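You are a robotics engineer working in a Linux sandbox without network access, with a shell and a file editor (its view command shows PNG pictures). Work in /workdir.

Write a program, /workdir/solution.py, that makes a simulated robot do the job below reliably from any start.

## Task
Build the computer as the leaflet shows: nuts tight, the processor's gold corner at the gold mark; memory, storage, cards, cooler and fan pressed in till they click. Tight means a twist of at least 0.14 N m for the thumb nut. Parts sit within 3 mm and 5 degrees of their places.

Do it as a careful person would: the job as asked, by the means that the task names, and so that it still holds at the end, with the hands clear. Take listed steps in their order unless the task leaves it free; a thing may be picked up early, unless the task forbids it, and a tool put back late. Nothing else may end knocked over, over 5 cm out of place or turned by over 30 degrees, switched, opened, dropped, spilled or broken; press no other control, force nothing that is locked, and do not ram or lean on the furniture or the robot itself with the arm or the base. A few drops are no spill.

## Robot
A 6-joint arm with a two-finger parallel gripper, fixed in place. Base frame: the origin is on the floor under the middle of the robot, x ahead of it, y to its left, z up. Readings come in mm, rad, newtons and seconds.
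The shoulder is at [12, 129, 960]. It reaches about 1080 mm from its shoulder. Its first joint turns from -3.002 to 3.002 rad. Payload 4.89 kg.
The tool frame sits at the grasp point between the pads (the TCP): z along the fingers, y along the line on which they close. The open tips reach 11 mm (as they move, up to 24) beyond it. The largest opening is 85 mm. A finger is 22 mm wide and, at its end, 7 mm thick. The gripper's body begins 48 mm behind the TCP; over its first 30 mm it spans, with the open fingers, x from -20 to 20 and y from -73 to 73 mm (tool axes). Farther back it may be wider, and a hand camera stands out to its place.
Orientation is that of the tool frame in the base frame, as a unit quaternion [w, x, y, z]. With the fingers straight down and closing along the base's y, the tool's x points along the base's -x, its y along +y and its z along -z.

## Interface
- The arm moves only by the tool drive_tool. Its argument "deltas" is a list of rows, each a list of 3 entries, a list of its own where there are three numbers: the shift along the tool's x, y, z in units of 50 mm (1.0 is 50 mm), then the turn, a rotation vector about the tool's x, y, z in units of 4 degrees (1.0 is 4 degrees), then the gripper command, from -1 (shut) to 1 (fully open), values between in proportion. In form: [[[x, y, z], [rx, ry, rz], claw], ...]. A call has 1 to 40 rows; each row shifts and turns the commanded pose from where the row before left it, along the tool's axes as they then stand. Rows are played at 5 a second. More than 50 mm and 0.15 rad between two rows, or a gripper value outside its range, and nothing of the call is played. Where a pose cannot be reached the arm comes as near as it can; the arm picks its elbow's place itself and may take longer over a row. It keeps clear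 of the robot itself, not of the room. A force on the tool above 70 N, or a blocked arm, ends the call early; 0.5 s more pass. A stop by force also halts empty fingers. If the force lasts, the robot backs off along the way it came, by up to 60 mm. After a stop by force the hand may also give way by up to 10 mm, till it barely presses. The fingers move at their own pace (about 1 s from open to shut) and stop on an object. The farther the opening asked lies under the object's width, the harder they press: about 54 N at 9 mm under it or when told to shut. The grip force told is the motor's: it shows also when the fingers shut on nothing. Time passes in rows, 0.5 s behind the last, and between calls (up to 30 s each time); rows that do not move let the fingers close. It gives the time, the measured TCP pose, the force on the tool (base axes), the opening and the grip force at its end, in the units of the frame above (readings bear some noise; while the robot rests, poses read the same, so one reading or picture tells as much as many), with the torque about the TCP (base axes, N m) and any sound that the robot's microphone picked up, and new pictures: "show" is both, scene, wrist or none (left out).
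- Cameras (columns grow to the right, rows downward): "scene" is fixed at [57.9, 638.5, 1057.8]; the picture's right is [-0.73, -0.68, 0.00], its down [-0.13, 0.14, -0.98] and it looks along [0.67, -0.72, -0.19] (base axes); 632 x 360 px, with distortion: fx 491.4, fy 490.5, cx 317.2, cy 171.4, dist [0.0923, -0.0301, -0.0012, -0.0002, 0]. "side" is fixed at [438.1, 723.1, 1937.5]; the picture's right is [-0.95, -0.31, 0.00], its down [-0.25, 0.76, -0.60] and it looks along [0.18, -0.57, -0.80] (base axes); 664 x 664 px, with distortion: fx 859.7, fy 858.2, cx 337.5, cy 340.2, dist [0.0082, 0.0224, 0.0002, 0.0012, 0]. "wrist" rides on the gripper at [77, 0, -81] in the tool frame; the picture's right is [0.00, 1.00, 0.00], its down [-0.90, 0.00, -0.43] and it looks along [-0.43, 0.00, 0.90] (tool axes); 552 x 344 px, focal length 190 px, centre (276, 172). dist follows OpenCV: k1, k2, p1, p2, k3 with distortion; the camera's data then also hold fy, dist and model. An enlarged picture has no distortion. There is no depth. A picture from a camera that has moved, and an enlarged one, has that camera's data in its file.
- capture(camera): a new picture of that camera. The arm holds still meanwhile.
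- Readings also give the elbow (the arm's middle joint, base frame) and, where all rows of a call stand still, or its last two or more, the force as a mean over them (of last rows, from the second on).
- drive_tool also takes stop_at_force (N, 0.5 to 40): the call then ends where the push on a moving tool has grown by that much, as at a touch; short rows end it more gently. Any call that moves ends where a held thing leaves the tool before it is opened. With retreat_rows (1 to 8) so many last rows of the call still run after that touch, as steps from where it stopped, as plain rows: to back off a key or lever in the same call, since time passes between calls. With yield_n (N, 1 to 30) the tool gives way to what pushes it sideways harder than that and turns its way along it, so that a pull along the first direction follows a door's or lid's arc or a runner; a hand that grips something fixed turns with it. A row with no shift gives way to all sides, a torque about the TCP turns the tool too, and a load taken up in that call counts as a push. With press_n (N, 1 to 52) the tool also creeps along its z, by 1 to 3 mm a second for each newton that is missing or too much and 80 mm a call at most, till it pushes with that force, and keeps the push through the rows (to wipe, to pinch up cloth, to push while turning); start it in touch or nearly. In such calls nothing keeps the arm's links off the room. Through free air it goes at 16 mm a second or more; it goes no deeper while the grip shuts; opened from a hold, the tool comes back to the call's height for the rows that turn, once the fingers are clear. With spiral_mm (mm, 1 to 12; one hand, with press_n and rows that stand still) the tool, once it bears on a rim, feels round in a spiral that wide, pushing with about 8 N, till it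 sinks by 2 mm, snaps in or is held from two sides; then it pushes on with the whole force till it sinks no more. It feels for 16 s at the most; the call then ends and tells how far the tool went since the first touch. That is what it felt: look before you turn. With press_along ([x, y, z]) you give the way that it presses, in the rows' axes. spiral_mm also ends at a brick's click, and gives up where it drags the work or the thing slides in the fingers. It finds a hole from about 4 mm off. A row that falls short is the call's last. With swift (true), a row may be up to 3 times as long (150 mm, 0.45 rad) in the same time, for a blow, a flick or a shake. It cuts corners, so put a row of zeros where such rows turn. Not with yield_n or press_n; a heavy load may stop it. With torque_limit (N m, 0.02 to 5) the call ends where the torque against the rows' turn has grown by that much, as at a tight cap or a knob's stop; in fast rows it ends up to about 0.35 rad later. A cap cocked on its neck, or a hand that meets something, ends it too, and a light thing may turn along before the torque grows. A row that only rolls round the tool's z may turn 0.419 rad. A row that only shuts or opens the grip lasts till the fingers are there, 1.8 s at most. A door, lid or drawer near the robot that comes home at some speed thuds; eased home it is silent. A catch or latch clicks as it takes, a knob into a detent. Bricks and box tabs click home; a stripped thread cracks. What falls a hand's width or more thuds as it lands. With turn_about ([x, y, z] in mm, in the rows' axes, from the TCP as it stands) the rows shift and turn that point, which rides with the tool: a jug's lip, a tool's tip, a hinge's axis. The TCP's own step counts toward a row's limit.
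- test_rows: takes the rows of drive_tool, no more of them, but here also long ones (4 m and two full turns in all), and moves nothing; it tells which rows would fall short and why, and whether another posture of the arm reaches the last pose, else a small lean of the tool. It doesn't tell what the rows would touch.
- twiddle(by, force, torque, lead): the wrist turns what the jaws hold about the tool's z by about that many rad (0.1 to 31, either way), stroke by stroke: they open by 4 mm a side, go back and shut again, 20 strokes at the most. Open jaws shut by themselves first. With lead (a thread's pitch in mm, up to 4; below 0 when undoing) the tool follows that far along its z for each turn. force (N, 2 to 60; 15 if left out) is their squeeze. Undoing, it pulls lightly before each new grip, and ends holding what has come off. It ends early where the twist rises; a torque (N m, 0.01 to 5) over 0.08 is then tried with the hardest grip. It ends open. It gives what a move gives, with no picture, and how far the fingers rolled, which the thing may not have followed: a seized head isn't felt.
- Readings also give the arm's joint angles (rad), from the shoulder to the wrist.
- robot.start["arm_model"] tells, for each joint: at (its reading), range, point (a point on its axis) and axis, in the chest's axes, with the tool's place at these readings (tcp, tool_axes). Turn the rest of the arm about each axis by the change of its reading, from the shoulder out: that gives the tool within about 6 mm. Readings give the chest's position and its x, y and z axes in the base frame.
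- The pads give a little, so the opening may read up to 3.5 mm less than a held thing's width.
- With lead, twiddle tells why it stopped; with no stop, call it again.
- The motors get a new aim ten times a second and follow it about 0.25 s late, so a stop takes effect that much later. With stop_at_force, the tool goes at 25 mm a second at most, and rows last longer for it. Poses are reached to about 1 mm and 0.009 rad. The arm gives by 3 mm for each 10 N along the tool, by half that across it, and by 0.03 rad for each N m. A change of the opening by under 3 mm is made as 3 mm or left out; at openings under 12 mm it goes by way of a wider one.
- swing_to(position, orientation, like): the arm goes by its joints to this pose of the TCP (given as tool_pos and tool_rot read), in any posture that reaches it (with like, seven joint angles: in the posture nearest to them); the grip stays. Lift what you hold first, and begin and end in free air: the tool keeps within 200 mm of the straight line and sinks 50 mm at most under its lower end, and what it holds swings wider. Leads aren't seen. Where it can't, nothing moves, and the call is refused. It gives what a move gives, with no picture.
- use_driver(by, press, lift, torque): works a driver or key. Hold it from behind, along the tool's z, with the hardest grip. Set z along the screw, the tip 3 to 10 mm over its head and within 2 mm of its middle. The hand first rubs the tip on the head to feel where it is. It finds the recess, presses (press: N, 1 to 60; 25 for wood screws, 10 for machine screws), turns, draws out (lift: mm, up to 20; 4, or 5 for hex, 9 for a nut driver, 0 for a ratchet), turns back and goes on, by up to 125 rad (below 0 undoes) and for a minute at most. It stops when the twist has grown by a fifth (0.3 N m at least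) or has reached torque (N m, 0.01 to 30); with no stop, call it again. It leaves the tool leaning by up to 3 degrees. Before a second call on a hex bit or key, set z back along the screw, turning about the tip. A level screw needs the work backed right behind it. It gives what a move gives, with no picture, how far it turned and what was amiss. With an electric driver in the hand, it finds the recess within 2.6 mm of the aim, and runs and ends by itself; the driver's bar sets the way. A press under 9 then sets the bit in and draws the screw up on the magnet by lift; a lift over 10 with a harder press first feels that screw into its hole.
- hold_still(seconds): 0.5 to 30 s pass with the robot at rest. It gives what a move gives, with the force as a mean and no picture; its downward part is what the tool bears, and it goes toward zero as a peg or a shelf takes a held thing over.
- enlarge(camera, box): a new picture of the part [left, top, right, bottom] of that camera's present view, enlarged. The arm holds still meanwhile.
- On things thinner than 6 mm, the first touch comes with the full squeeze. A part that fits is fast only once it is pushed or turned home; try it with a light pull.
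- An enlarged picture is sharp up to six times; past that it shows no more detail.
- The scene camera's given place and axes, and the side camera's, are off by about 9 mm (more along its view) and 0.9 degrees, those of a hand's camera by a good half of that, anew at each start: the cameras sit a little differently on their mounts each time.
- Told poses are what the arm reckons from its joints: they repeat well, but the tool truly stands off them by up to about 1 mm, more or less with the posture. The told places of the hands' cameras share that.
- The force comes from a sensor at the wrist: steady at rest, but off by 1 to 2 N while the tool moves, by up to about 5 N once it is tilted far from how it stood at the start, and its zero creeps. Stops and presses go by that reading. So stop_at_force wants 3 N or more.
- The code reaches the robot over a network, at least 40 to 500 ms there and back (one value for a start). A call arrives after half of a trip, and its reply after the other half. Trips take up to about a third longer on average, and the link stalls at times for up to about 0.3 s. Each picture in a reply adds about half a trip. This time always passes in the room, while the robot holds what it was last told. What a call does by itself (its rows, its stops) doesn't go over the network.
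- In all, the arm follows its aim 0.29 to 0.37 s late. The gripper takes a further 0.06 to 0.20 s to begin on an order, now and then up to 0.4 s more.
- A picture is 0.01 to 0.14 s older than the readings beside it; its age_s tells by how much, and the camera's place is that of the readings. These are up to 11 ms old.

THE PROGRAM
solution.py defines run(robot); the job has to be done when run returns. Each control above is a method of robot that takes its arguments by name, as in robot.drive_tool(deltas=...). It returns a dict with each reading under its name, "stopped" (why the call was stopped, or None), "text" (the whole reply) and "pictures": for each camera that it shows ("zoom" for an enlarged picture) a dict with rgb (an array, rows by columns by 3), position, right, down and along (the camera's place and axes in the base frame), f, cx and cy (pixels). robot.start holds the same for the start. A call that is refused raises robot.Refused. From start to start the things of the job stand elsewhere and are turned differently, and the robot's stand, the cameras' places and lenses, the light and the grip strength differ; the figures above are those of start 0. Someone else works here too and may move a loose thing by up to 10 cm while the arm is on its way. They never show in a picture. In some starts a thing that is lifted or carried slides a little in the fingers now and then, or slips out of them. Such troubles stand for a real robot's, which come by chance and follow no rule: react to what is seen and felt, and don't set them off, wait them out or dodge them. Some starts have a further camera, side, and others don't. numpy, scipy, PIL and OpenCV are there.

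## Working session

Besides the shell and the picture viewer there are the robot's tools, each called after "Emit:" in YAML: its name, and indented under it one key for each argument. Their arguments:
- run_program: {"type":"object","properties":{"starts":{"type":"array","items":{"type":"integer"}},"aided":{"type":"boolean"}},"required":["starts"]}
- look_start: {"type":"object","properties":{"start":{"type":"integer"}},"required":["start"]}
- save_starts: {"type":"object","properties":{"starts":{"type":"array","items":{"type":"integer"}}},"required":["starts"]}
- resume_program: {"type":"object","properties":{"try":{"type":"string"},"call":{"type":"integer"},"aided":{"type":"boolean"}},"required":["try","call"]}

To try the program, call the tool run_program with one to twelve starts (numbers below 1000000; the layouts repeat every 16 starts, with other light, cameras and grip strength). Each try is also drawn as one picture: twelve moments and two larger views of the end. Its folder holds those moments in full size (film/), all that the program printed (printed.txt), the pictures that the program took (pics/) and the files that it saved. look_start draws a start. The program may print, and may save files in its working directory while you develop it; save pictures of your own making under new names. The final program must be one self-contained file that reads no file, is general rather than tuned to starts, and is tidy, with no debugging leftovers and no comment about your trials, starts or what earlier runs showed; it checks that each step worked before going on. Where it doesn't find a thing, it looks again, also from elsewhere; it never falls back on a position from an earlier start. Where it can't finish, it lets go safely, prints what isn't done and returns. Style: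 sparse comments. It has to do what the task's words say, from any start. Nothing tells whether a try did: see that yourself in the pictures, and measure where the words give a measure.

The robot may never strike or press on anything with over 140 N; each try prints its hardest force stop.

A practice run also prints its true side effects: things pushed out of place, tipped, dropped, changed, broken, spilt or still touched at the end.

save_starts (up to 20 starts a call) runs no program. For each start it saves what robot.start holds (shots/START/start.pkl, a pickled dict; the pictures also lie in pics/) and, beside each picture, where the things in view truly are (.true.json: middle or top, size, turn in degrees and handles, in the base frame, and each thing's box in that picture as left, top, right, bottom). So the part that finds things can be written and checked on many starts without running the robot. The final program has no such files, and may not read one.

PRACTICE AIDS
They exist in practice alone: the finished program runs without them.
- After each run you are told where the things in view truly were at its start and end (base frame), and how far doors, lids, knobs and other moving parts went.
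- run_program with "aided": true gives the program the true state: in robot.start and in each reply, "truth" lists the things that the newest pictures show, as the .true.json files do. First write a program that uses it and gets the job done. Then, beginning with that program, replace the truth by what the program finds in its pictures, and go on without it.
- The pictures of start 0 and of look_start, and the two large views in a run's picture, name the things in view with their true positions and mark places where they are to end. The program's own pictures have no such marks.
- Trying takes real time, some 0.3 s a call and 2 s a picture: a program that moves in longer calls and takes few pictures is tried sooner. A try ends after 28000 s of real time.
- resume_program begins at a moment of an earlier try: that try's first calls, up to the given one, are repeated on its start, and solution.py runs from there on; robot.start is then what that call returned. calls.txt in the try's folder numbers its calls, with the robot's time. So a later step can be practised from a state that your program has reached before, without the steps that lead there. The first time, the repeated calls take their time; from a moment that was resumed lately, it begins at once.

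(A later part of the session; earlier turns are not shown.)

```bash
cd /workdir; cat src/h_job.py src/z_dev.py; cat exp/all.py exp/common.py
```

```text
# ---------------------------------------------------------------- the job

PRESSES = (20, 35, 52, 52)
TRIES = 6
OFFSETS = (0, 0, 1.5, -1.5, 0, 3, -3)
NUT_TORQUE, NUT_RUN, NUT_TRAVEL, TURNING_HEIGHT = 0.22, 39.0, 65.0, 5.5


class Thread:
    """A nut on its stud. Its axis is learnt from where the shut jaws find it."""

    def __init__(self, point, grip, first, last):
        self.point, self.grip, self.first, self.last = point + TURNING_HEIGHT * Z, grip, first, last
        self.weight, self.misses, self.twists, self.turned = 0.3 * np.eye(2), [1.0] * 3, [0.0] * 6, 0.0

    def yaw(self, tool):
        return self.first + 0.25 - (self.first + 0.25 - yaw_of(tool @ inv(self.grip.T))) % (2 * np.pi)

    def tool(self, yaw):
        return flat(*self.point, yaw) @ self.grip.T

    def arc(self, tool, end):
        yaw, step = self.yaw(tool), 0.4 if self.grip.T[2, 2] < -0.999 else 0.13
        path = [self.tool(a) for a in np.linspace(yaw, end, 2 + int(abs(end - yaw) / step))]
        return path[1:] if gap(tool, path[0])[0] < 0.3 and step < 0.2 else between(tool, path[0]) + path[1:]

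    def note(self, tool):
        across = unit(tool[:2, 1])
        miss = (apply(tool @ inv(self.grip.T), self.grip.point) - self.point)[:2] @ across
        self.weight = 0.7 * self.weight + 0.09 * np.eye(2) + np.outer(across, across)
        self.point[:2] += np.linalg.solve(self.weight, across * miss)
        self.misses.append(abs(miss))

    @property
    def tight(self):
        return np.mean(self.twists[-2:]) >= NUT_TORQUE or np.mean(self.twists[-6:]) >= 0.8 * NUT_TORQUE


class Builder(Handler):
    """Puts the parts in their seats. Due is the number of catches that should hold."""

    def __init__(self, robot):
        super().__init__(robot)
        self.seats, self.done, self.due = make_seats(), [], 0

    def goal(self, seat):
        return self.bench.parts[seat.base].T @ seat.T

    def height(self, goal):
        """How far the held part is above its goal."""
        return (self.arm.at @ self.hold)[2, 3] - goal[2, 3]

    def sight(self, seat, part, goal, T):
        """Views of a part at T and of its seat at the goal, and the goal as they show it."""
        arm, base = self.arm, self.bench.parts[seat.base]
        others, frame = self.bench.others(base, part) + [(part.shape, T)], inv(base.T) @ shift(*goal[:3, 3])
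        frame[:3, :3] = np.eye(3)
        points = np.r_[part.shape.corners(goal), part.shape.corners(T)]
        views = [arm.look_at(points, 22)]
        fit = Fit(base.shape, base.T, views[:1], (1, 1, 0.7, 0.002, 0.002, 0.004), others, frame)
        if base is not self.bench.tray:
            fit.search((1.5, 1.5, 0, 0, 0, 0), 0.75)
        fit.refine()
        say('base', base.name, (as_six(inv(base.T @ frame) @ fit.T @ frame) * (1, 1, 1, 1e3, 1e3, 1e3)).round(1), 'sup %.2f' % fit.support, fit.seen)  # dev
        if self.scene_known:
            far = arm.watch(points, 30)
            views += [far] * register(far, base.shape, fit.T, goal[:3, 3], 2, others)
        return views, fit.T @ seat.T @ inv(self.goal(seat)) @ goal

    def line_up(self, seat, goal, doubt):
        """Brings the held part just above its guides, and returns the goal as seen from there."""
        arm, part = self.arm, self.held
        aside, rise, seen = shift(*seat.aside * self.goal(seat)[:3, 0]), seat.depth + 16, goal
        self.travel(lifted(aside @ self.bringing(goal, rise)))
        for _ in range(3):
            before = aside @ self.bringing(seen, rise)
            views, seen = self.sight(seat, part, goal, arm.at @ self.hold)
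            self.refit_held(views, doubt)
            distance, angle = gap(before, aside @ self.bringing(seen, rise))
            if distance < 2.5 and angle < 0.025:
                break
            arm.move(lifted(aside @ self.bringing(seen, rise)))
        if seat.aside:
            self.advance(aside @ self.bringing(seen, seat.depth + 6))
        if self.advance(self.bringing(seen, seat.depth + 5)):
            arm.move(arm.aim)
        return seen

    def sink(self, goal, force, idle):
        """Presses the held part down with that force till it clicks or goes no deeper."""
        arm = self.arm
        for _ in range(6):
            before = self.height(goal)
            arm.press(force, idle)
            resting = before - self.height(goal) < 1.5 and arm.force[2] - idle[2] > 0.6 * force
            if resting or self.height(goal) < -3 or arm.caught > self.due:
                break

    def drive_in(self, seat, goal, idle):
        """Presses harder and harder: a part that clicks till it does, if the grip is over its middle; others till they
        are inside."""
        central = seat.clicks and np.hypot(*self.grasp.point[:2]) < 20
        for force in PRESSES if seat.clicks else PRESSES[:seat.tab]:
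            inside = self.height(goal) < seat.inside
            on_mouth = seat.tab and self.height(goal) < seat.depth + 3
            if self.arm.caught > self.due or not (central if inside else on_mouth):
                break
            self.sink(goal, force, idle)

    def insert(self, seat, goal):
        """Lowers the held part into its guides, feeling for them if it meets their rim, and presses it home."""
        arm = self.arm
        for attempt, offset in enumerate(OFFSETS if seat.tab else (0,) * 4):
            if seat.tab and attempt == 3:
                self.firm_up()
            seen = self.line_up(seat, goal, attempt > 0)
            idle = arm.force.copy()
            arm.line(self.bringing(seen @ shift(offset), -4), step=4, rest=1, stop_at_force=5)
            say('TOUCH', seat.name, 'height %.1f' % self.height(seen))  # dev
            if self.height(seen) > seat.inside and (attempt or not seat.tab):
                arm.push(idle[2] + 11, 8, spiral_mm=3)
            self.drive_in(seat, seen, idle)
            arm.ease(idle)
            say('RESULT', seat.name, 'caught', arm.caught - self.due, 'height %.1f' % self.height(seen))  # dev
            if arm.caught > self.due or self.height(seen) < seat.inside:
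                return seen
            arm.move(raised(arm.aim, seat.depth + 7 - self.height(seen)), step=8)
        raise Failed('it would not go in')

    def press_on(self, part):
        """Presses on the top of a part in its seat with the shut fingertips; True if it clicks."""
        arm, caught = self.arm, self.arm.caught
        place = Place(part, raised(part.T, 2), self.bench.obstacles(part), 30, FINGER_PRESSES[part.kind])
        stance = min(map(place.stance, place.choices), key=lambda stance: stance.cost + stance.grip.cost)
        say('PRESS_ON', part.name, stance.grip.label, stance.cost)  # dev
        if stance.cost < np.inf:
            arm.opening = 0
            self.travel(raised(stance.tool(), 28))
            idle = arm.force.copy()
            touched = not self.advance(raised(stance.tool(), -7))
            for force in PRESSES:
                if touched and arm.caught <= caught:
                    arm.press(force, idle)
            arm.ease(idle)
            arm.move(raised(stance.tool(), 28))
        return arm.caught > caught

    def reach_for(self, stance):
        """Brings the open jaws round a part that is in its seat."""
        self.come_near(stance)
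        if not self.advance(stance.tool()):
            raise Failed('something is in the way')

    def secure(self):
        """Presses the clicked parts home again, the latest first, as long as one has been heard to come loose."""
        for seat in reversed(self.done):
            if seat.clicks and self.arm.caught < self.due:
                self.press_on(self.bench.parts[seat.name])
        if self.arm.caught < self.due:
            raise Failed('a catch has come loose')

    def seating(self, part):
        return [grip for grip in usable(part) if grip.seats]

    def stroke(self, part, goal):
        """The grip that can turn the nut farthest about its stud, and the yaws where that turn begins and ends."""
        obstacles, best = self.bench.obstacles(part), (0.5, None, 0, 0)
        for grip in self.seating(part):
            first, last_roll = None, 0
            for yaw in bearing(goal[:3, 3]) + np.arange(3.2, -3.3, -0.2):
                tool = raised(flat(*goal[:3, 3], yaw), TURNING_HEIGHT) @ grip.T
                if strain(tool, grip.width, grip.opening, 20, obstacles) > 4:
                    first = None
                    continue
                roll = posture(tool)[0][5]
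                first, last_roll = yaw if first is None or abs(roll - last_roll) > 1 else first, roll
                if first - yaw > best[0]:
                    best = first - yaw, grip, first, yaw
            if best[0] > 2.5:
                break
        say('STROKE', round(best[0], 1), best[1] and best[1].label)  # dev
        if best[1] is None:
            raise Failed('there is no room to turn it')
        return best[1:]

    def run_down(self, thread, idle):
        """One long stroke with a light grip; True if the nut begins to resist."""
        arm = self.arm
        guard = {} if thread.grip.T[2, 2] < -0.999 else {'stop_at_force': 8}
        for _ in range(6):
            yaw = thread.yaw(arm.aim)
            end = max(thread.last, yaw - (1.6 if max(thread.misses[-3:]) > 0.5 else 7))
            whole = arm.play(thread.arc(arm.aim, end), torque_limit=0.25, **guard)
            thread.note(arm.at)
            thread.turned += yaw - thread.yaw(arm.at)
            twist = arm.moment(thread.point, idle)[2]
            say('twist %.2f turned %.1f miss %.1f' % (twist, thread.turned, thread.misses[-1]))  # dev
            if (whole and end == thread.last) or (not whole and twist > 0.09):
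                break
        return twist > 0.09 or thread.turned > NUT_RUN

    def snug_up(self, thread, idle):
        """Short turns with the hardest grip; False if the nut turns out to be still free."""
        arm = self.arm
        for k, yaw in enumerate(np.arange(thread.first - 0.12, max(thread.last, thread.first - 2), -0.12)):
            arm.play([thread.tool(yaw)])
            thread.turned += 0.12
            thread.twists.append(arm.moment(thread.point, idle)[2])
            say('snug %.2f' % thread.twists[-1])  # dev
            if thread.tight or (k > 0 and max(thread.twists[-2:]) < 0.08):
                break
        return max(thread.twists[-2:]) >= 0.08

    def tighten(self, part, thread):
        """Screws the nut down, stroke by stroke, till it is tight."""
        arm, grip, snug, doubts = self.arm, thread.grip, False, 2
        if np.linalg.norm(apply(arm.at, grip.pads[:3, 3]) - thread.point) > 25:
            self.reach_for(Stance(grip, flat(*thread.point, thread.first)))
        for stroke in range(100):
            arm.opening = grip.opening
            arm.glide([arm.aim] + thread.arc(arm.aim, thread.first))
            idle = arm.force, arm.torque
            arm.grip(0 if snug else grip.width - 3)
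            if arm.width < grip.width - 2.5:
                part.fixed = False
                part.forget()
                raise Failed('it is not on its stud')
            thread.note(arm.at)
            thread.point[2] -= 1.0 * (stroke == 0)
            snug = self.snug_up(thread, idle) if snug else self.run_down(thread, idle)
            thread.point[2] += 1.0 * (stroke == 0)
            if thread.tight and thread.turned < 0.75 * NUT_RUN and doubts:
                thread.point[2] += 1.5
                thread.twists, snug, doubts = [0.0] * 6, False, doubts - 1
            if thread.tight or thread.turned > NUT_TRAVEL:
                break
        say('NUT turned %.1f' % thread.turned, np.round(thread.twists[-4:], 2), (thread.point - part.T[:3, 3]).round(1))  # dev
        arm.grip(grip.opening)
        if not thread.tight:
            raise Failed('it would not get tight')

    def inspect(self, seat, part):
        """Looks at the part in its seat. If it is seen to lie otherwise, it counts as loose again."""
        goal = part.T
        views, seen = self.sight(seat, part, goal, goal)
        level = inv(pose(rotation=seen[:3, :3]))
        fit = Fit(part.shape, seen, views, (1, 1, 3, 0.03, 0.03, 0.02), self.bench.others(part), level)
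        fit.search((1, 1, 5, 0, 0, 0), 1).refine()
        distance, angle = gap(seen, fit.T)
        say('INSPECT', part.name, (as_six(inv(seen @ level) @ fit.T @ level) * (1, 1, 1, 1e3, 1e3, 1e3)).round(1), 'sup %.2f q %.2f' % (fit.support, fit.quality()), [len(h) for h in fit.hits])  # dev
        if fit.support > 0.5 and distance < 2.2 and angle < 0.07:
            if part is self.bench.board:
                part.T = flat(*fit.T[:3, 3], yaw_of(fit.T))
        elif not seat.clicks and part.kind != 'nut':
            self.look_around(goal[:3, 3])
            goal = part.T
            if self.examine(part, goal):
                off = min(np.max(np.divide(gap(goal @ S, part.T), (3, 0.08 if part.fold else 0.3))) for S in part.alike)
                say('EXAMINED', part.name, round(off, 2))  # dev
                if off > 1:
                    part.fixed = False
                    raise Failed('it is not in its seat')
                part.T = goal

    def choose(self, part, goal):
        """Makes the nearest of the like loose parts the one for this seat."""
        like = [other for other in self.bench.loose() if other.kind == part.kind and other.T is not None]
        if not part.fold and part in like:
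            nearest = min(like, key=lambda other: gap(other.T, goal)[0])
            part.T, part.last, nearest.T, nearest.last = nearest.T, nearest.last, part.T, part.last

    def install(self, seat):
        part, goal = self.bench.parts[seat.name], self.goal(seat)
        stroke = self.stroke(part, goal) if part.kind == 'nut' else None
        if not part.fixed:
            self.choose(part, goal)
            like = self.fetch(part, goal, seat.depth + 16, stroke[:1] if stroke else self.seating(part))
            like = self.goal(seat) @ inv(goal) @ (flat(*goal[:3, 3], stroke[1]) if stroke else like)
            seen = self.insert(seat, like)
            self.let_go(min(5, self.grasp.gape))
            found, part.T, part.fixed = part.T, like, True
            if stroke:
                part.T = pose(np.r_[found[:2, 3], seen[2, 3]])
        if stroke:
            thread = Thread(part.T[:3, 3], *stroke)
            self.tighten(part, thread)
            part.T = self.goal(seat)
        self.retreat()
        if seat.clicks and self.arm.caught <= self.due and not self.press_on(part):
            part.T = part.last = part.T @ turn(Y, np.pi * (part.kind == 'fan'))
            part.fixed = False
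            raise Failed('it would not click')
        self.due = max(self.due, self.arm.caught)
        self.inspect(seat, part)
        if part is self.bench.board or not self.scene_known:
            self.place_scene_camera()
        if stroke and np.linalg.norm((thread.point - part.T[:3, 3])[:2]) > 2:
            self.look_around(self.bench.board.middle)

    def regroup(self, seat):
        """Gets the hand empty and free after a mishap, and looks at how things stand."""
        arm, part = self.arm, self.bench.parts[seat.name]
        if seat.clicks and arm.caught > self.due:
            if self.held is not None:
                self.let_go(5)
            part.T, part.fixed = self.goal(seat), True
        if self.held is not None:
            self.put_away()
        else:
            if arm.width > max(1, arm.opening + 1):
                arm.grip(arm.width + 5)
            arm.move(lifted(arm.aim @ shift(z=-30), 20))
        if part.T is not None:
            self.look_around(self.goal(seat)[:3, 3])

    def complete(self, seat):
        """Does one step of the leaflet, and sets about it anew after a mishap."""
        for attempt in range(TRIES):
            try:
                if attempt:
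                    self.regroup(seat)
                if seat not in self.done:
                    self.install(seat)
                    self.done.append(seat)
                self.secure()
                checkpoint(self, 'done ' + seat.name)  # dev
                return
            except Failed as error:
                say('MISHAP', seat.name, repr(error))  # dev
                reason = error
                if isinstance(error, Lost):
                    self.note_loss()
                checkpoint(self, 'mishap ' + seat.name)  # dev
        raise Failed(f'{seat.name}: {reason}')

    def withdraw(self):
        """Puts down what is held and takes the hand clear of the work."""
        try:
            if self.held is not None:
                self.put_away()
        except Failed:
            if self.held is not None:
                self.arm.least_width = 0
                self.arm.line(raised(self.arm.aim, -150), step=5, stop_at_force=4)
                self.let_go(6)
        self.arm.line(lifted(self.arm.aim @ shift(z=-30), 120))


def run(robot):
    builder = Builder(robot)
    try:
        builder.survey()
        for seat in builder.seats:
            builder.complete(seat)
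    except Failed as error:
        print('Stopped:', error)
    left = [seat.name for seat in builder.seats if seat not in builder.done]
    print('Not done: ' + ', '.join(left) if left else 'All parts are in place.')
    try:
        builder.withdraw()
    except Failed as error:
        print('The hand could not be withdrawn:', error)


import pickle, time, base64, zlib
_TRUTH=[]; _L=open('log.txt','w'); _N=[0]; _T0=time.time(); _CALLS=[0]; LENSES={}
np.set_printoptions(precision=2,suppress=True,linewidth=200)
def say(*a):
    print(*a,file=_L); _L.flush()
def world(b):
    a=b.arm
    return dict(calls=_CALLS[0],arm={k:getattr(a,k) for k in('aim','at','opening','settled','least_width','caught')},cams={c.name:dict(c.__dict__) for c in (a.wrist,a.scene)},
           parts={n:(p.T,p.fixed,p.last,p.racked) for n,p in b.bench.parts.items()},leaflet=b.bench.scenery[0][1] if b.bench.scenery else None,
           held=b.held and b.held.name,hold=b.hold,grasp=b.grasp and b.grasp.__dict__,scene_known=b.scene_known,due=b.due,done=[s.name for s in b.done])
def log(kind,*a):
    if kind=='play':
        arm,part,opt=a; e=arm.at[:3,3]-part[-1][:3,3]; r=part[-1][:3,:3]@as_six(inv(part[-1])@arm.at)[3:]
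        extra=[l for l in arm.text.split('\n') if l.split(':')[0] not in('time','tool_pos','tool_rot','ft_force','mean force','wrist_torque','width','grip_force','joint angles','elbow','chest position','chest axes','stops so far',"joints allow a turn about the tool's z of")]
        opt={k:round(v,2) for k,v in opt.items() if k!='press_along'}
        say('  #%d %s n%d at %s e %s %s F %s M %s w %.1f g %.0f %s %s'%(_CALLS[0],arm.text.split('\n')[0][6:],len(part)-1,arm.at[:3,3].round(1),e.round(1),(r*1000).round().astype(int),arm.force.round(1),arm.torque,arm.width,arm.grip_force,opt or '',' | '.join(extra).replace("the force on the tool changed by as much as was asked; the commanded pose now lies on the row's line, as far along as the tool got",'touch')))
    elif kind=='look':
        arm,v=a[:2]; v.n=_CALLS[0]
        if _TRUTH: pickle.dump(_TRUTH[0],open('t%03d.pkl'%v.n,'wb'))
        ok,buf=cv2.imencode('.png',v.rgb)
        pickle.dump(dict(png=buf,f=v.f,centre=v.centre,told=v.told,tool=v.tool,width=arm.width,mount=v.mount.copy(),white=v.white.copy(),far=len(a)>2),open('v%03d.pkl'%v.n,'wb'))
        say('  view',v.n,'f %.0f'%v.f,'far'*(len(a)>2))
    elif kind in('held','fallen'):
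        b=a[0]; d=world(b); d['views']=[(v.n,v.mount.copy()) for v in a[-1]]; d['part']=b.held.name if kind=='held' else a[1].name
        pickle.dump(d,open('%s%03d.pkl'%(kind[0],_CALLS[0]),'wb'))
    elif kind=='truth':
        b=a[0]; part=b.held
        if not _TRUTH: return
        c=part.shape.corners(np.eye(4)); mid=(c.min(0)+c.max(0))/2; est=apply(part.T,mid)
        things=[t for t in _TRUTH[0] if 'centre' in t and t['name']=={'nut':'thumb nut'}.get(part.kind,part.kind)]
        if things:
            t=min(things,key=lambda t:np.linalg.norm(t['centre']-est)); R=b.arm.at[:3,:3]
            say('TRUE',part.name,'vs nominal',((t['centre']-apply(b.arm.at@inv(b.grasp.T),mid))@R).round(1),'vs hold',((t['centre']-est)@R).round(1),'tilt',t['tilt'])
    else: say(kind,*a)
class Counting:
    def __init__(self,robot): self._r=robot
    def __getattr__(self,k):
        v=getattr(self._r,k)
        if k in('start','Refused'): return v
        def call(**kw):
            _CALLS[0]+=1
            r=v(**kw)
            if r.get('truth'): _TRUTH[:]=[r['truth']]
            return r
        return call
def checkpoint(b,name):
    pickle.dump(world(b),open('cp%03d.pkl'%_CALLS[0],'wb')); say('== checkpoint',_CALLS[0],name,'cpu %.0f'%time.process_time())
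def unpack(blob):
    d=pickle.loads(zlib.decompress(base64.b64decode(blob)))
    for n,c in d['cams'].items():
        T=c['told']; LENSES[n]=dict(rgb=np.zeros((int(c['size'][1]),int(c['size'][0]),3)),f=c['f'],cx=c['centre'][0],cy=c['centre'][1],dist=c['distortion'],position=T[:3,3],right=T[:3,0],down=T[:3,1],along=T[:3,2])
    return d
def restore(b,d):
    _CALLS[0]=d['calls']
    for k,v in d['arm'].items(): setattr(b.arm,k,v)
    for c in (b.arm.wrist,b.arm.scene): c.__dict__.update(d['cams'][c.name])
    for n,v in d['parts'].items(): p=b.bench.parts[n]; p.T,p.fixed,p.last,p.racked=v
    if d['leaflet'] is not None: b.bench.scenery=[(leaflet_shape(),d['leaflet'])]
    b.scene_known,b.due,b.done=d['scene_known'],d['due'],[s for s in b.seats if s.name in d['done']]
    if d['held']:
        b.held,b.hold=b.bench.parts[d['held']],d['hold']; b.grasp=min(GRIPS[b.held.kind],key=lambda g:np.abs(g.T-d['grasp']['T']).sum())
def run(robot):
    b,arm,P,S=begin(robot)
    if not STATE: b.survey(); checkpoint(b,'surveyed')
    for s in b.seats:
        if s not in b.done and not attempt(b,s) and s.name in('mainboard',): break
    b.withdraw(); say('END',len(b.done)); print('done',len(b.done))
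import traceback
def begin(robot):
    d=unpack(STATE) if STATE else None
    b=Builder(Counting(robot))
    if d: restore(b,d)
    return b,b.arm,b.bench.parts,{s.name:s for s in b.seats}
def attempt(b,seat):
    say('START',seat.name)
    try:
        b.complete(seat); return True
    except Exception as e:
        say('FAILED',seat.name,repr(e)); checkpoint(b,'failed'); print('FAILED',seat.name,repr(e)[:80])
        if not isinstance(e,Failed): say(traceback.format_exc())
        try: b.withdraw()
        except Exception: say(traceback.format_exc())
        b.bench.parts[seat.name].fixed=True; b.due=b.arm.caught
        return False
def now(b): return float(b.arm.text.split('\n')[0][6:])
def seeded(robot): return np.random.default_rng(int(abs(robot.start['pictures']['scene']['position'][0])*100))
def shortcut(b,S):
    b.survey(); checkpoint(b,'surveyed')
    S['mainboard'].T=np.eye(4); S['mainboard'].depth=STUD_TOP
    return attempt(b,S['mainboard'])
```

```bash
cd /workdir; cat src/a_base.py src/d_arm.py
```

```text
"""Builds the computer of the leaflet. Lengths are in mm, angles in rad, poses are 4x4 matrices."""
import collections
import copy
import functools

import cv2
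import numpy as np
from scipy.spatial.transform import Rotation

X, Y, Z = np.eye(3)
DEG = np.pi / 180


class Failed(Exception):
    """A step that could not be done."""


class Lost(Failed):
    """The held part has left the jaws."""


def unit(v):
    return v / np.linalg.norm(v, axis=-1, keepdims=True)


def cross(a, b):
    return np.array([a[1] * b[2] - a[2] * b[1], a[2] * b[0] - a[0] * b[2], a[0] * b[1] - a[1] * b[0]])


def pose(p=(0, 0, 0), rotation=None):
    T = np.eye(4)
    T[:3, 3] = p
    if rotation is not None:
        T[:3, :3] = rotation
    return T


def shift(x=0.0, y=0.0, z=0.0):
    return pose((x, y, z))


def turn(axis, angle=1.0):
    return pose(rotation=Rotation.from_rotvec(np.asarray(axis, float) * angle).as_matrix())


def flat(x, y, z, yaw):
    return shift(x, y, z) @ turn(Z, yaw)


def rigid(T):
    return pose(T[:3, 3], Rotation.from_matrix(T[:3, :3]).as_matrix())


def inv(T):
    return pose(-T[:3, :3].T @ T[:3, 3], T[:3, :3].T)


def apply(T, points):
    return np.asarray(points, float) @ T[:3, :3].T + T[:3, 3]


def nudge(six):
    return pose(six[:3], Rotation.from_rotvec(six[3:]).as_matrix())


def as_six(T):
    return np.r_[T[:3, 3], Rotation.from_matrix(T[:3, :3]).as_rotvec()]


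def yaw_of(T):
    return np.arctan2(T[1, 0], T[0, 0])


def wrap(angle, period=2 * np.pi):
    return (angle + period / 2) % period - period / 2


def gap(A, B):
    """Distance and angle between two poses."""
    d = as_six(inv(A) @ B)
    return np.linalg.norm(d[:3]), np.linalg.norm(d[3:])


def raised(T, height):
    return shift(z=height) @ T


def blend(A, B, t):
    rotation = A[:3, :3] @ Rotation.from_rotvec(as_six(inv(A) @ B)[3:] * t).as_matrix()
    return pose(A[:3, 3] * (1 - t) + B[:3, 3] * t, rotation)


# ---------------------------------------------------------------- the arm

CAMERA = pose((77.1, 0, -81.7), [[0, -0.90288, -0.42989], [1, 0, 0], [0, -0.42989, 0.90288]])
DOWN = pose(rotation=np.diag([-1.0, 1, -1]))
SHOULDER = np.array([60.0, 0, 960])
UPPER_ARM, FOREARM, WRIST_SIDE, WRIST_AHEAD, WRIST_TO_TCP = 425.0, 392.0, 134.0, 100.0, 242.0
UPPER_ARM_SIDE, PEDESTAL_ROOM = 138.0, 335.0
HAND_SPOTS = np.array([(0, 0, -170), (0, 0, -120), (0, 0, -70), (85, 0, -100)])
FOREARM_ROOM = np.array([123, 123, 123, 85])
FULL_OPEN = 85.0
GIVE = 0.15


def hand(yaw, tilt=0.0):
    """The tool's turn with the camera looking toward yaw and the fingers leaning that way by tilt."""
    return turn(Z, yaw) @ turn(Y, -tilt) @ DOWN


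def bearing(point):
    return np.arctan2(point[1] - SHOULDER[1], point[0] - SHOULDER[0])


def tip_reach(width):
    return np.interp(width, (0, 15, 25, 40, 55, 70, 85.3), (24.3, 24.6, 24.3, 23.0, 20.4, 16.5, 11.1))


@functools.lru_cache(None)
def hand_shape(width):
    s, half, tip = Shape(), width / 2, tip_reach(width)
    bent = 0.8 * (1 - width / FULL_OPEN)
    knuckle = 37 + 31.5 * np.cos(bent) + 4 * np.sin(bent), -93 + 31.5 * np.sin(bent) - 4 * np.cos(bent)
    link = np.linspace((half + 33, tip - 52), knuckle, 4)
    solids = [(6, 0, 7.3, 38, 0), (9.3, 0, 7.3, 38, 1.7), (11, 0, 7.3, 38, 5), (7.5, 7, 14.5, 42, 6),
              (14, 1, 20, 50, 37), (19.5, 1, 33, 52, 42)]
    solids += [(19.5, 1, max(a[0], b[0]) - half, tip - b[1] + 6, tip - a[1]) for a, b in zip(link, link[1:])]
    for x, inner, outer, back, front in solids:
        for side in (-1, 1):
            s.solid(-x, x, *sorted((side * (half + inner), side * (half + outer))), tip - back, tip - front)
    s.solid(-20, 20, -half - 1, half + 1, -100, -48)
    s.solid(-39, 39, -28, 28, -290, -88).solid(-28, 28, -42, 42, -290, -70)
    return s.solid(-57, -28, -25, 25, -135, -80)


CAMERA_BODY = Shape().solid(63, 102, -17, 17, -123, -77).solid(30, 70, -8, 8, -138, -105)


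def posture(T):
    """Joint angles, spare reach, and the points along the arm for a tool pose; None if out of reach."""
    z = T[:3, 2]
    wrist = T[:3, 3] - WRIST_TO_TCP * z - SHOULDER
    radius = np.hypot(*wrist[:2])
    if radius < 2 * WRIST_SIDE:
        return None
    pan = np.arctan2(wrist[1], wrist[0]) - np.arcsin(WRIST_SIDE / radius)
    out, left = np.array([np.cos(pan), np.sin(pan), 0]), np.array([-np.sin(pan), np.cos(pan), 0])
    if abs(z @ left) > 0.93:
        return None
    ahead = unit(cross(z, left))
    inner = wrist - WRIST_AHEAD * ahead - WRIST_SIDE * left
    span = np.linalg.norm(inner)
    spare = UPPER_ARM + FOREARM - span
    if spare < 1 or span < 200 or (inner[2] < -50 and inner @ out < PEDESTAL_ROOM):
        return None
    bend = np.arccos((span ** 2 - UPPER_ARM ** 2 - FOREARM ** 2) / (2 * UPPER_ARM * FOREARM))
    lift = np.arctan2(inner @ out, inner[2]) - np.arctan2(FOREARM * np.sin(bend), UPPER_ARM + FOREARM * np.cos(bend))
    pitch = lift + bend + np.arctan2(ahead[2], ahead @ out)
    roll = np.arctan2(T[:3, 1] @ ahead, T[:3, 1] @ cross(ahead, z))
    if not -1.0 < pitch < 4.65:
        return None
    elbow = UPPER_ARM * (np.sin(lift) * out + np.cos(lift) * Z)
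    spots, forearm = apply(T, HAND_SPOTS) - SHOULDER - elbow, (inner - elbow) / FOREARM
    if np.any(np.linalg.norm(spots - np.clip(spots @ forearm, 0, FOREARM)[:, None] * forearm, axis=1) < FOREARM_ROOM):
        return None
    joints = np.array([pan, lift, bend, pitch, np.arccos(z @ left), roll])
    points = [UPPER_ARM_SIDE * left, elbow + UPPER_ARM_SIDE * left, elbow, inner, inner + WRIST_SIDE * left, wrist]
    return joints, spare, SHOULDER + np.array(points)


def tool_pose(joints):
    pan, lift, bend, pitch, swing, roll = joints
    out, left = np.array([np.cos(pan), np.sin(pan), 0]), np.array([-np.sin(pan), np.cos(pan), 0])
    upper, fore = (np.sin(a) * out + np.cos(a) * Z for a in (lift, lift + bend))
    ahead = np.cos(pitch - lift - bend) * out + np.sin(pitch - lift - bend) * Z
    z = np.cos(swing) * left + np.sin(swing) * cross(left, ahead)
    y = np.sin(roll) * ahead + np.cos(roll) * cross(ahead, z)
    wrist = SHOULDER + UPPER_ARM * upper + FOREARM * fore + WRIST_SIDE * left + WRIST_AHEAD * ahead
    return pose(wrist + WRIST_TO_TCP * z, np.stack([cross(y, z), y, z], 1))


def between(A, B, step=44.0, angle=0.13):
    """Poses on the straight line from A to B, without A."""
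    distance, turned = gap(A, B)
    count = max(1, int(np.ceil(max(distance / step, turned / angle))))
    return [blend(A, B, t) for t in np.arange(1, count + 1) / count]


def polyline(*poses, step=44.0, angle=0.13):
    return [T for A, B in zip(poses, poses[1:]) if not np.allclose(A, B) for T in between(A, B, step, angle)]


def sweep(A, B, step):
    """Poses from A to B with all joints turning evenly."""
    a, b = posture(A)[0], posture(B)[0]
    coarse = [tool_pose(a + t * (b - a)) for t in np.linspace(0, 1, 7)]
    count = 1 + int(6 * max(np.max(np.divide(gap(P, Q), (step, 0.12))) for P, Q in zip(coarse, coarse[1:])))
    return [tool_pose(a + t * (b - a)) for t in np.arange(1, count + 1) / count]


def followable(path):
    """Whether the arm reaches all these poses without unwinding its wrist on the way."""
    postures = [posture(T) for T in path]
    if any(found is None for found in postures):
        return False
    rolls = np.array([found[0][5] for found in postures])
    return np.abs(rolls).max() < 3.03 and np.abs(np.diff(rolls)).max(initial=0) < 1


def lifted(T, height=0.0, least=0):
    """T raised by height, and drawn in toward the robot by least; then moved in, out or up as its reach needs."""
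    inward = -unit((T[:3, 3] - SHOULDER) * (1, 1, 0))
    for more in range(0, 300, 4):
        for way in (inward, Z, -inward):
            up = shift(*(inward * least + way * more + Z * height)) @ T
            found = posture(up)
            if found is not None and found[1] >= 3:
                return up
    raise Failed('a place is out of reach')


def hand_boxes(T, width):
    return np.concatenate([hand_shape(round(width)).boxes(T), CAMERA_BODY.boxes(T)])


def robot_boxes(T, width):
    points = (posture(T) or posture(lifted(T)))[2]
    links = []
    for a, b, radius in zip(points, points[1:], (50, 50, 32, 30, 30)):
        along = unit(b - a)
        across = unit(cross(along, (0.1, 0.2, 1)))
        halves = np.linalg.norm(b - a) / 2 + 30, 11, 11
        links.append([(a + b) / 2, along, across, cross(along, across), halves, (radius,) * 3])
    return np.concatenate([hand_boxes(T, width), links])


def robot_screens(T, width):
    return [(Shape().solid(*np.outer(box[4] + box[5] + 1, (-1, 1)).ravel()), pose(box[0], box[1:4].T))
            for box in robot_boxes(T, width)]


def lowest(boxes):
    return (boxes[:, 0, 2] - np.abs(boxes[:, 1:4, 2] * boxes[:, 4]).sum(1) - boxes[:, 5, 2]).min()


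def clearance(A, B, most=30.0):
    """A lower bound of the distance from the boxes A to the unrounded boxes B, negative where they overlap."""
    offset = B[None, :, 0] - A[:, None, 0]
    outside = np.maximum(np.abs(np.einsum('abk,bjk->abj', offset, B[:, 1:4])) - B[:, 4], 0)
    i, j = np.nonzero(np.linalg.norm(outside, axis=2) < most + np.linalg.norm(A[:, 4] + A[:, 5], axis=1)[:, None])
    if not len(i):
        return most
    a, b = A[i, 1:4], B[j, 1:4]
    crossed = np.cross(a[:, :, None], b[:, None]).reshape(-1, 9, 3)
    axes = np.concatenate([a, b, crossed / (np.linalg.norm(crossed, axis=2, keepdims=True) + 1e-9)], 1)
    spans = np.concatenate([a * A[i, 4, :, None], b * B[j, 4, :, None]], 1)
    apart = np.abs(axes @ offset[i, j, :, None])[..., 0] - np.abs(axes @ spans.transpose(0, 2, 1)).sum(2)
    return min(most, (np.where(np.abs(axes).sum(2) > 0.5, apart, -np.inf).max(1) - A[i, 5, 0]).min())


class Camera:
    """A camera's lens as told, and the corrections found for its place (mount) and its colour cast (white)."""

    def __init__(self, name, picture):
        self.name, self.told, self.size = name, camera_pose(picture), np.array(picture['rgb'].shape[1::-1], float)
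        self.f, self.centre = picture['f'], np.array([picture['cx'], picture['cy']])
        self.distortion = picture.get('dist', (0, 0))[:2]
        self.mount, self.white = np.eye(4), np.ones(3)

    def frame(self, told, points, margin, most):
        """The zoom and the middle of a picture that holds these points with a margin around them."""
        local = apply(inv(told @ self.mount), points)
        depth = np.maximum(local[:, 2:], 20)
        slope = local[:, :2] / depth
        spread = np.minimum((slope ** 2).sum(1, keepdims=True), 1)
        uv = self.f * slope * (1 + self.distortion[0] * spread + self.distortion[1] * spread ** 2) + self.centre
        border = self.f * margin / depth
        low, high = np.maximum((uv - border).min(0), 0), np.minimum((uv + border).max(0), self.size)
        return min(most, *(self.size / np.maximum(high - low, 1))), (low + high) / 2

    def balance(self, views):
        white = np.median([view.rgb[::4, ::4] for view in views], axis=(0, 1, 2))
        self.white[:] = white / white.mean()


class Arm:
    """Tracks the commanded pose (aim) beside the measured one (at), and counts the catches heard to hold."""

    def __init__(self, robot):
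        self.robot = robot
        pictures = robot.start['pictures']
        pictures = {**pictures, **LENSES}  # dev
        self.wrist, self.scene = Camera('wrist', pictures['wrist']), Camera('scene', pictures['scene'])
        self.caught, self.settled, self.least_width = 0, 1, 0
        self.read(robot.start)
        self.aim, self.opening = self.at.copy(), FULL_OPEN

    def read(self, reply):
        w, x, y, z = reply['tool_rot']
        self.at = pose(reply['tool_pos'], Rotation.from_quat([x, y, z, w]).as_matrix())
        self.width, self.text, self.stopped = reply['width'], reply['text'], reply['stopped']
        self.force, self.torque = np.array(reply.get('mean force', reply['ft_force'])), np.array(reply['wrist_torque'])
        self.grip_force = reply['grip_force']  # dev
        self.listen(reply)

    def listen(self, reply):
        for line in reply['text'].splitlines():
            if line.startswith('heard'):
                self.caught += line.count('snap') - line.count('pop')

    def play(self, path, **options):
        """Drives through the poses; False if something stopped it."""
        for first in range(0, len(path), 40):
            part = [self.aim] + path[first:first + 40]
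            steps = [as_six(inv(A) @ B) for A, B in zip(part, part[1:])]
            claw = float(np.clip(2 * self.opening / FULL_OPEN - 1, -1, 1))
            rows = [[(s[:3] / 50).tolist(), (s[3:] / (4 * DEG)).tolist(), claw] for s in steps]
            try:
                self.read(self.robot.drive_tool(deltas=rows, **options))
            except self.robot.Refused as refusal:
                raise Failed(f'a move was refused: {refusal}') from None
            log('play', self, part, options)  # dev
            self.aim = part[-1]
            short = bool(self.stopped) or 'out of reach' in self.text
            if short or 'press_n' in options:
                self.aim, self.settled = self.at.copy(), 0
            if "on the row's line" in self.text:
                fine = [T for A, B in zip(part, part[1:]) for T in between(A, B, 0.2, 0.002)]
                self.aim = min(fine, key=lambda T: np.dot(gap(T, self.at), (1, 30)))
            if self.least_width > 0 and (self.width < self.least_width or 'left the tool' in self.text):
                raise Lost('it slipped from the fingers')
            if short:
                return False
        return True

    def line(self, *targets, step=44.0, angle=0.13, rest=0, **options):
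        return self.play(polyline(self.aim, *targets, step=step, angle=angle) + [targets[-1]] * rest, **options)

    def glide(self, path, **options):
        """A move through free air that ends at rest. Where it ends tells what the arm truly aims at."""
        goal = path[-1]
        for _ in range(3):
            if not self.play(path + [goal], **options):
                raise Failed('the arm was stopped on its way')
            distance, angle = gap(self.at, goal)
            off = distance > 1.8 or angle > 0.018
            self.settled = 1 if off else min(self.settled + 1, 4)
            self.aim = blend(self.aim, self.at, 1 / self.settled)
            if not off:
                break
            path = between(self.aim, goal)

    def move(self, *targets, step=44.0, **options):
        self.glide(polyline(self.aim, *targets, step=step) or [self.aim], **options)

    def push(self, force, rows, sideways=(0, 0, 0), **options):
        """Pushes straight down till the wrist reads that force, and meanwhile shifts sideways."""
        path = [shift(*np.multiply(sideways, (k + 1) / rows)) @ self.aim for k in range(rows)]
        self.play(path, press_n=float(np.clip(force, 1, 52)), press_along=(-self.aim[2, :3]).tolist(), **options)

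    def press(self, force, idle):
        """Brings the downward push to that force and gives way to side loads; idle is the reading in free air."""
        more, along = idle[2] + force - self.force[2], self.aim[:3, 2]
        side = (self.force - idle) * (1, 1, 0)
        side *= min(1, np.linalg.norm(side) / 4)
        self.push(idle[2] + force, 2 + int(abs(more) / 6), GIVE * (side - more * along[2] * along * (1, 1, 0)))

    def moment(self, point, idle):
        """The moment about a point of what loads the tool; idle is the force and the torque read without it."""
        return self.torque - idle[1] + cross(self.at[:3, 3] - point, self.force - idle[0]) / 1000

    def ease(self, idle):
        for _ in range(3):
            if self.force[2] > max(1, idle[2] + 1) + 2.5:
                self.press(1, idle)

    def grip(self, opening):
        self.opening = float(np.clip(opening, 0, FULL_OPEN))
        self.play([self.aim] * 2)

    def shoot(self, camera, zoom, at):
        half = camera.size / 2 / max(zoom, 1.01)
        at = np.clip(at, half, camera.size - half)
        reply = self.robot.enlarge(camera=camera.name, box=np.r_[at - half, at + half].tolist())
        self.listen(reply)
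        return reply['pictures']['zoom']

    def look(self, zoom=1.0, at=(0, 0)):
        """A picture from the hand's camera, enlarged about a pixel."""
        screens = [(hand_shape(round(self.width)), self.at)]
        view = View(self.shoot(self.wrist, zoom, at), self.at, screens, self.wrist.mount, self.wrist.white)
        log('look', self, view)  # dev
        return view

    def look_at(self, points, margin=8.0):
        return self.look(*self.wrist.frame(self.at @ CAMERA, points, margin, 5))

    def watch(self, points, margin):
        """A picture of these points from the fixed camera, with a mount of its own."""
        picture = self.shoot(self.scene, *self.scene.frame(self.scene.told, points, margin, 6))
        view = View(picture, self.at, robot_screens(self.at, self.width), self.scene.mount.copy(), self.scene.white)
        log('look', self, view, True)  # dev
        return view
```

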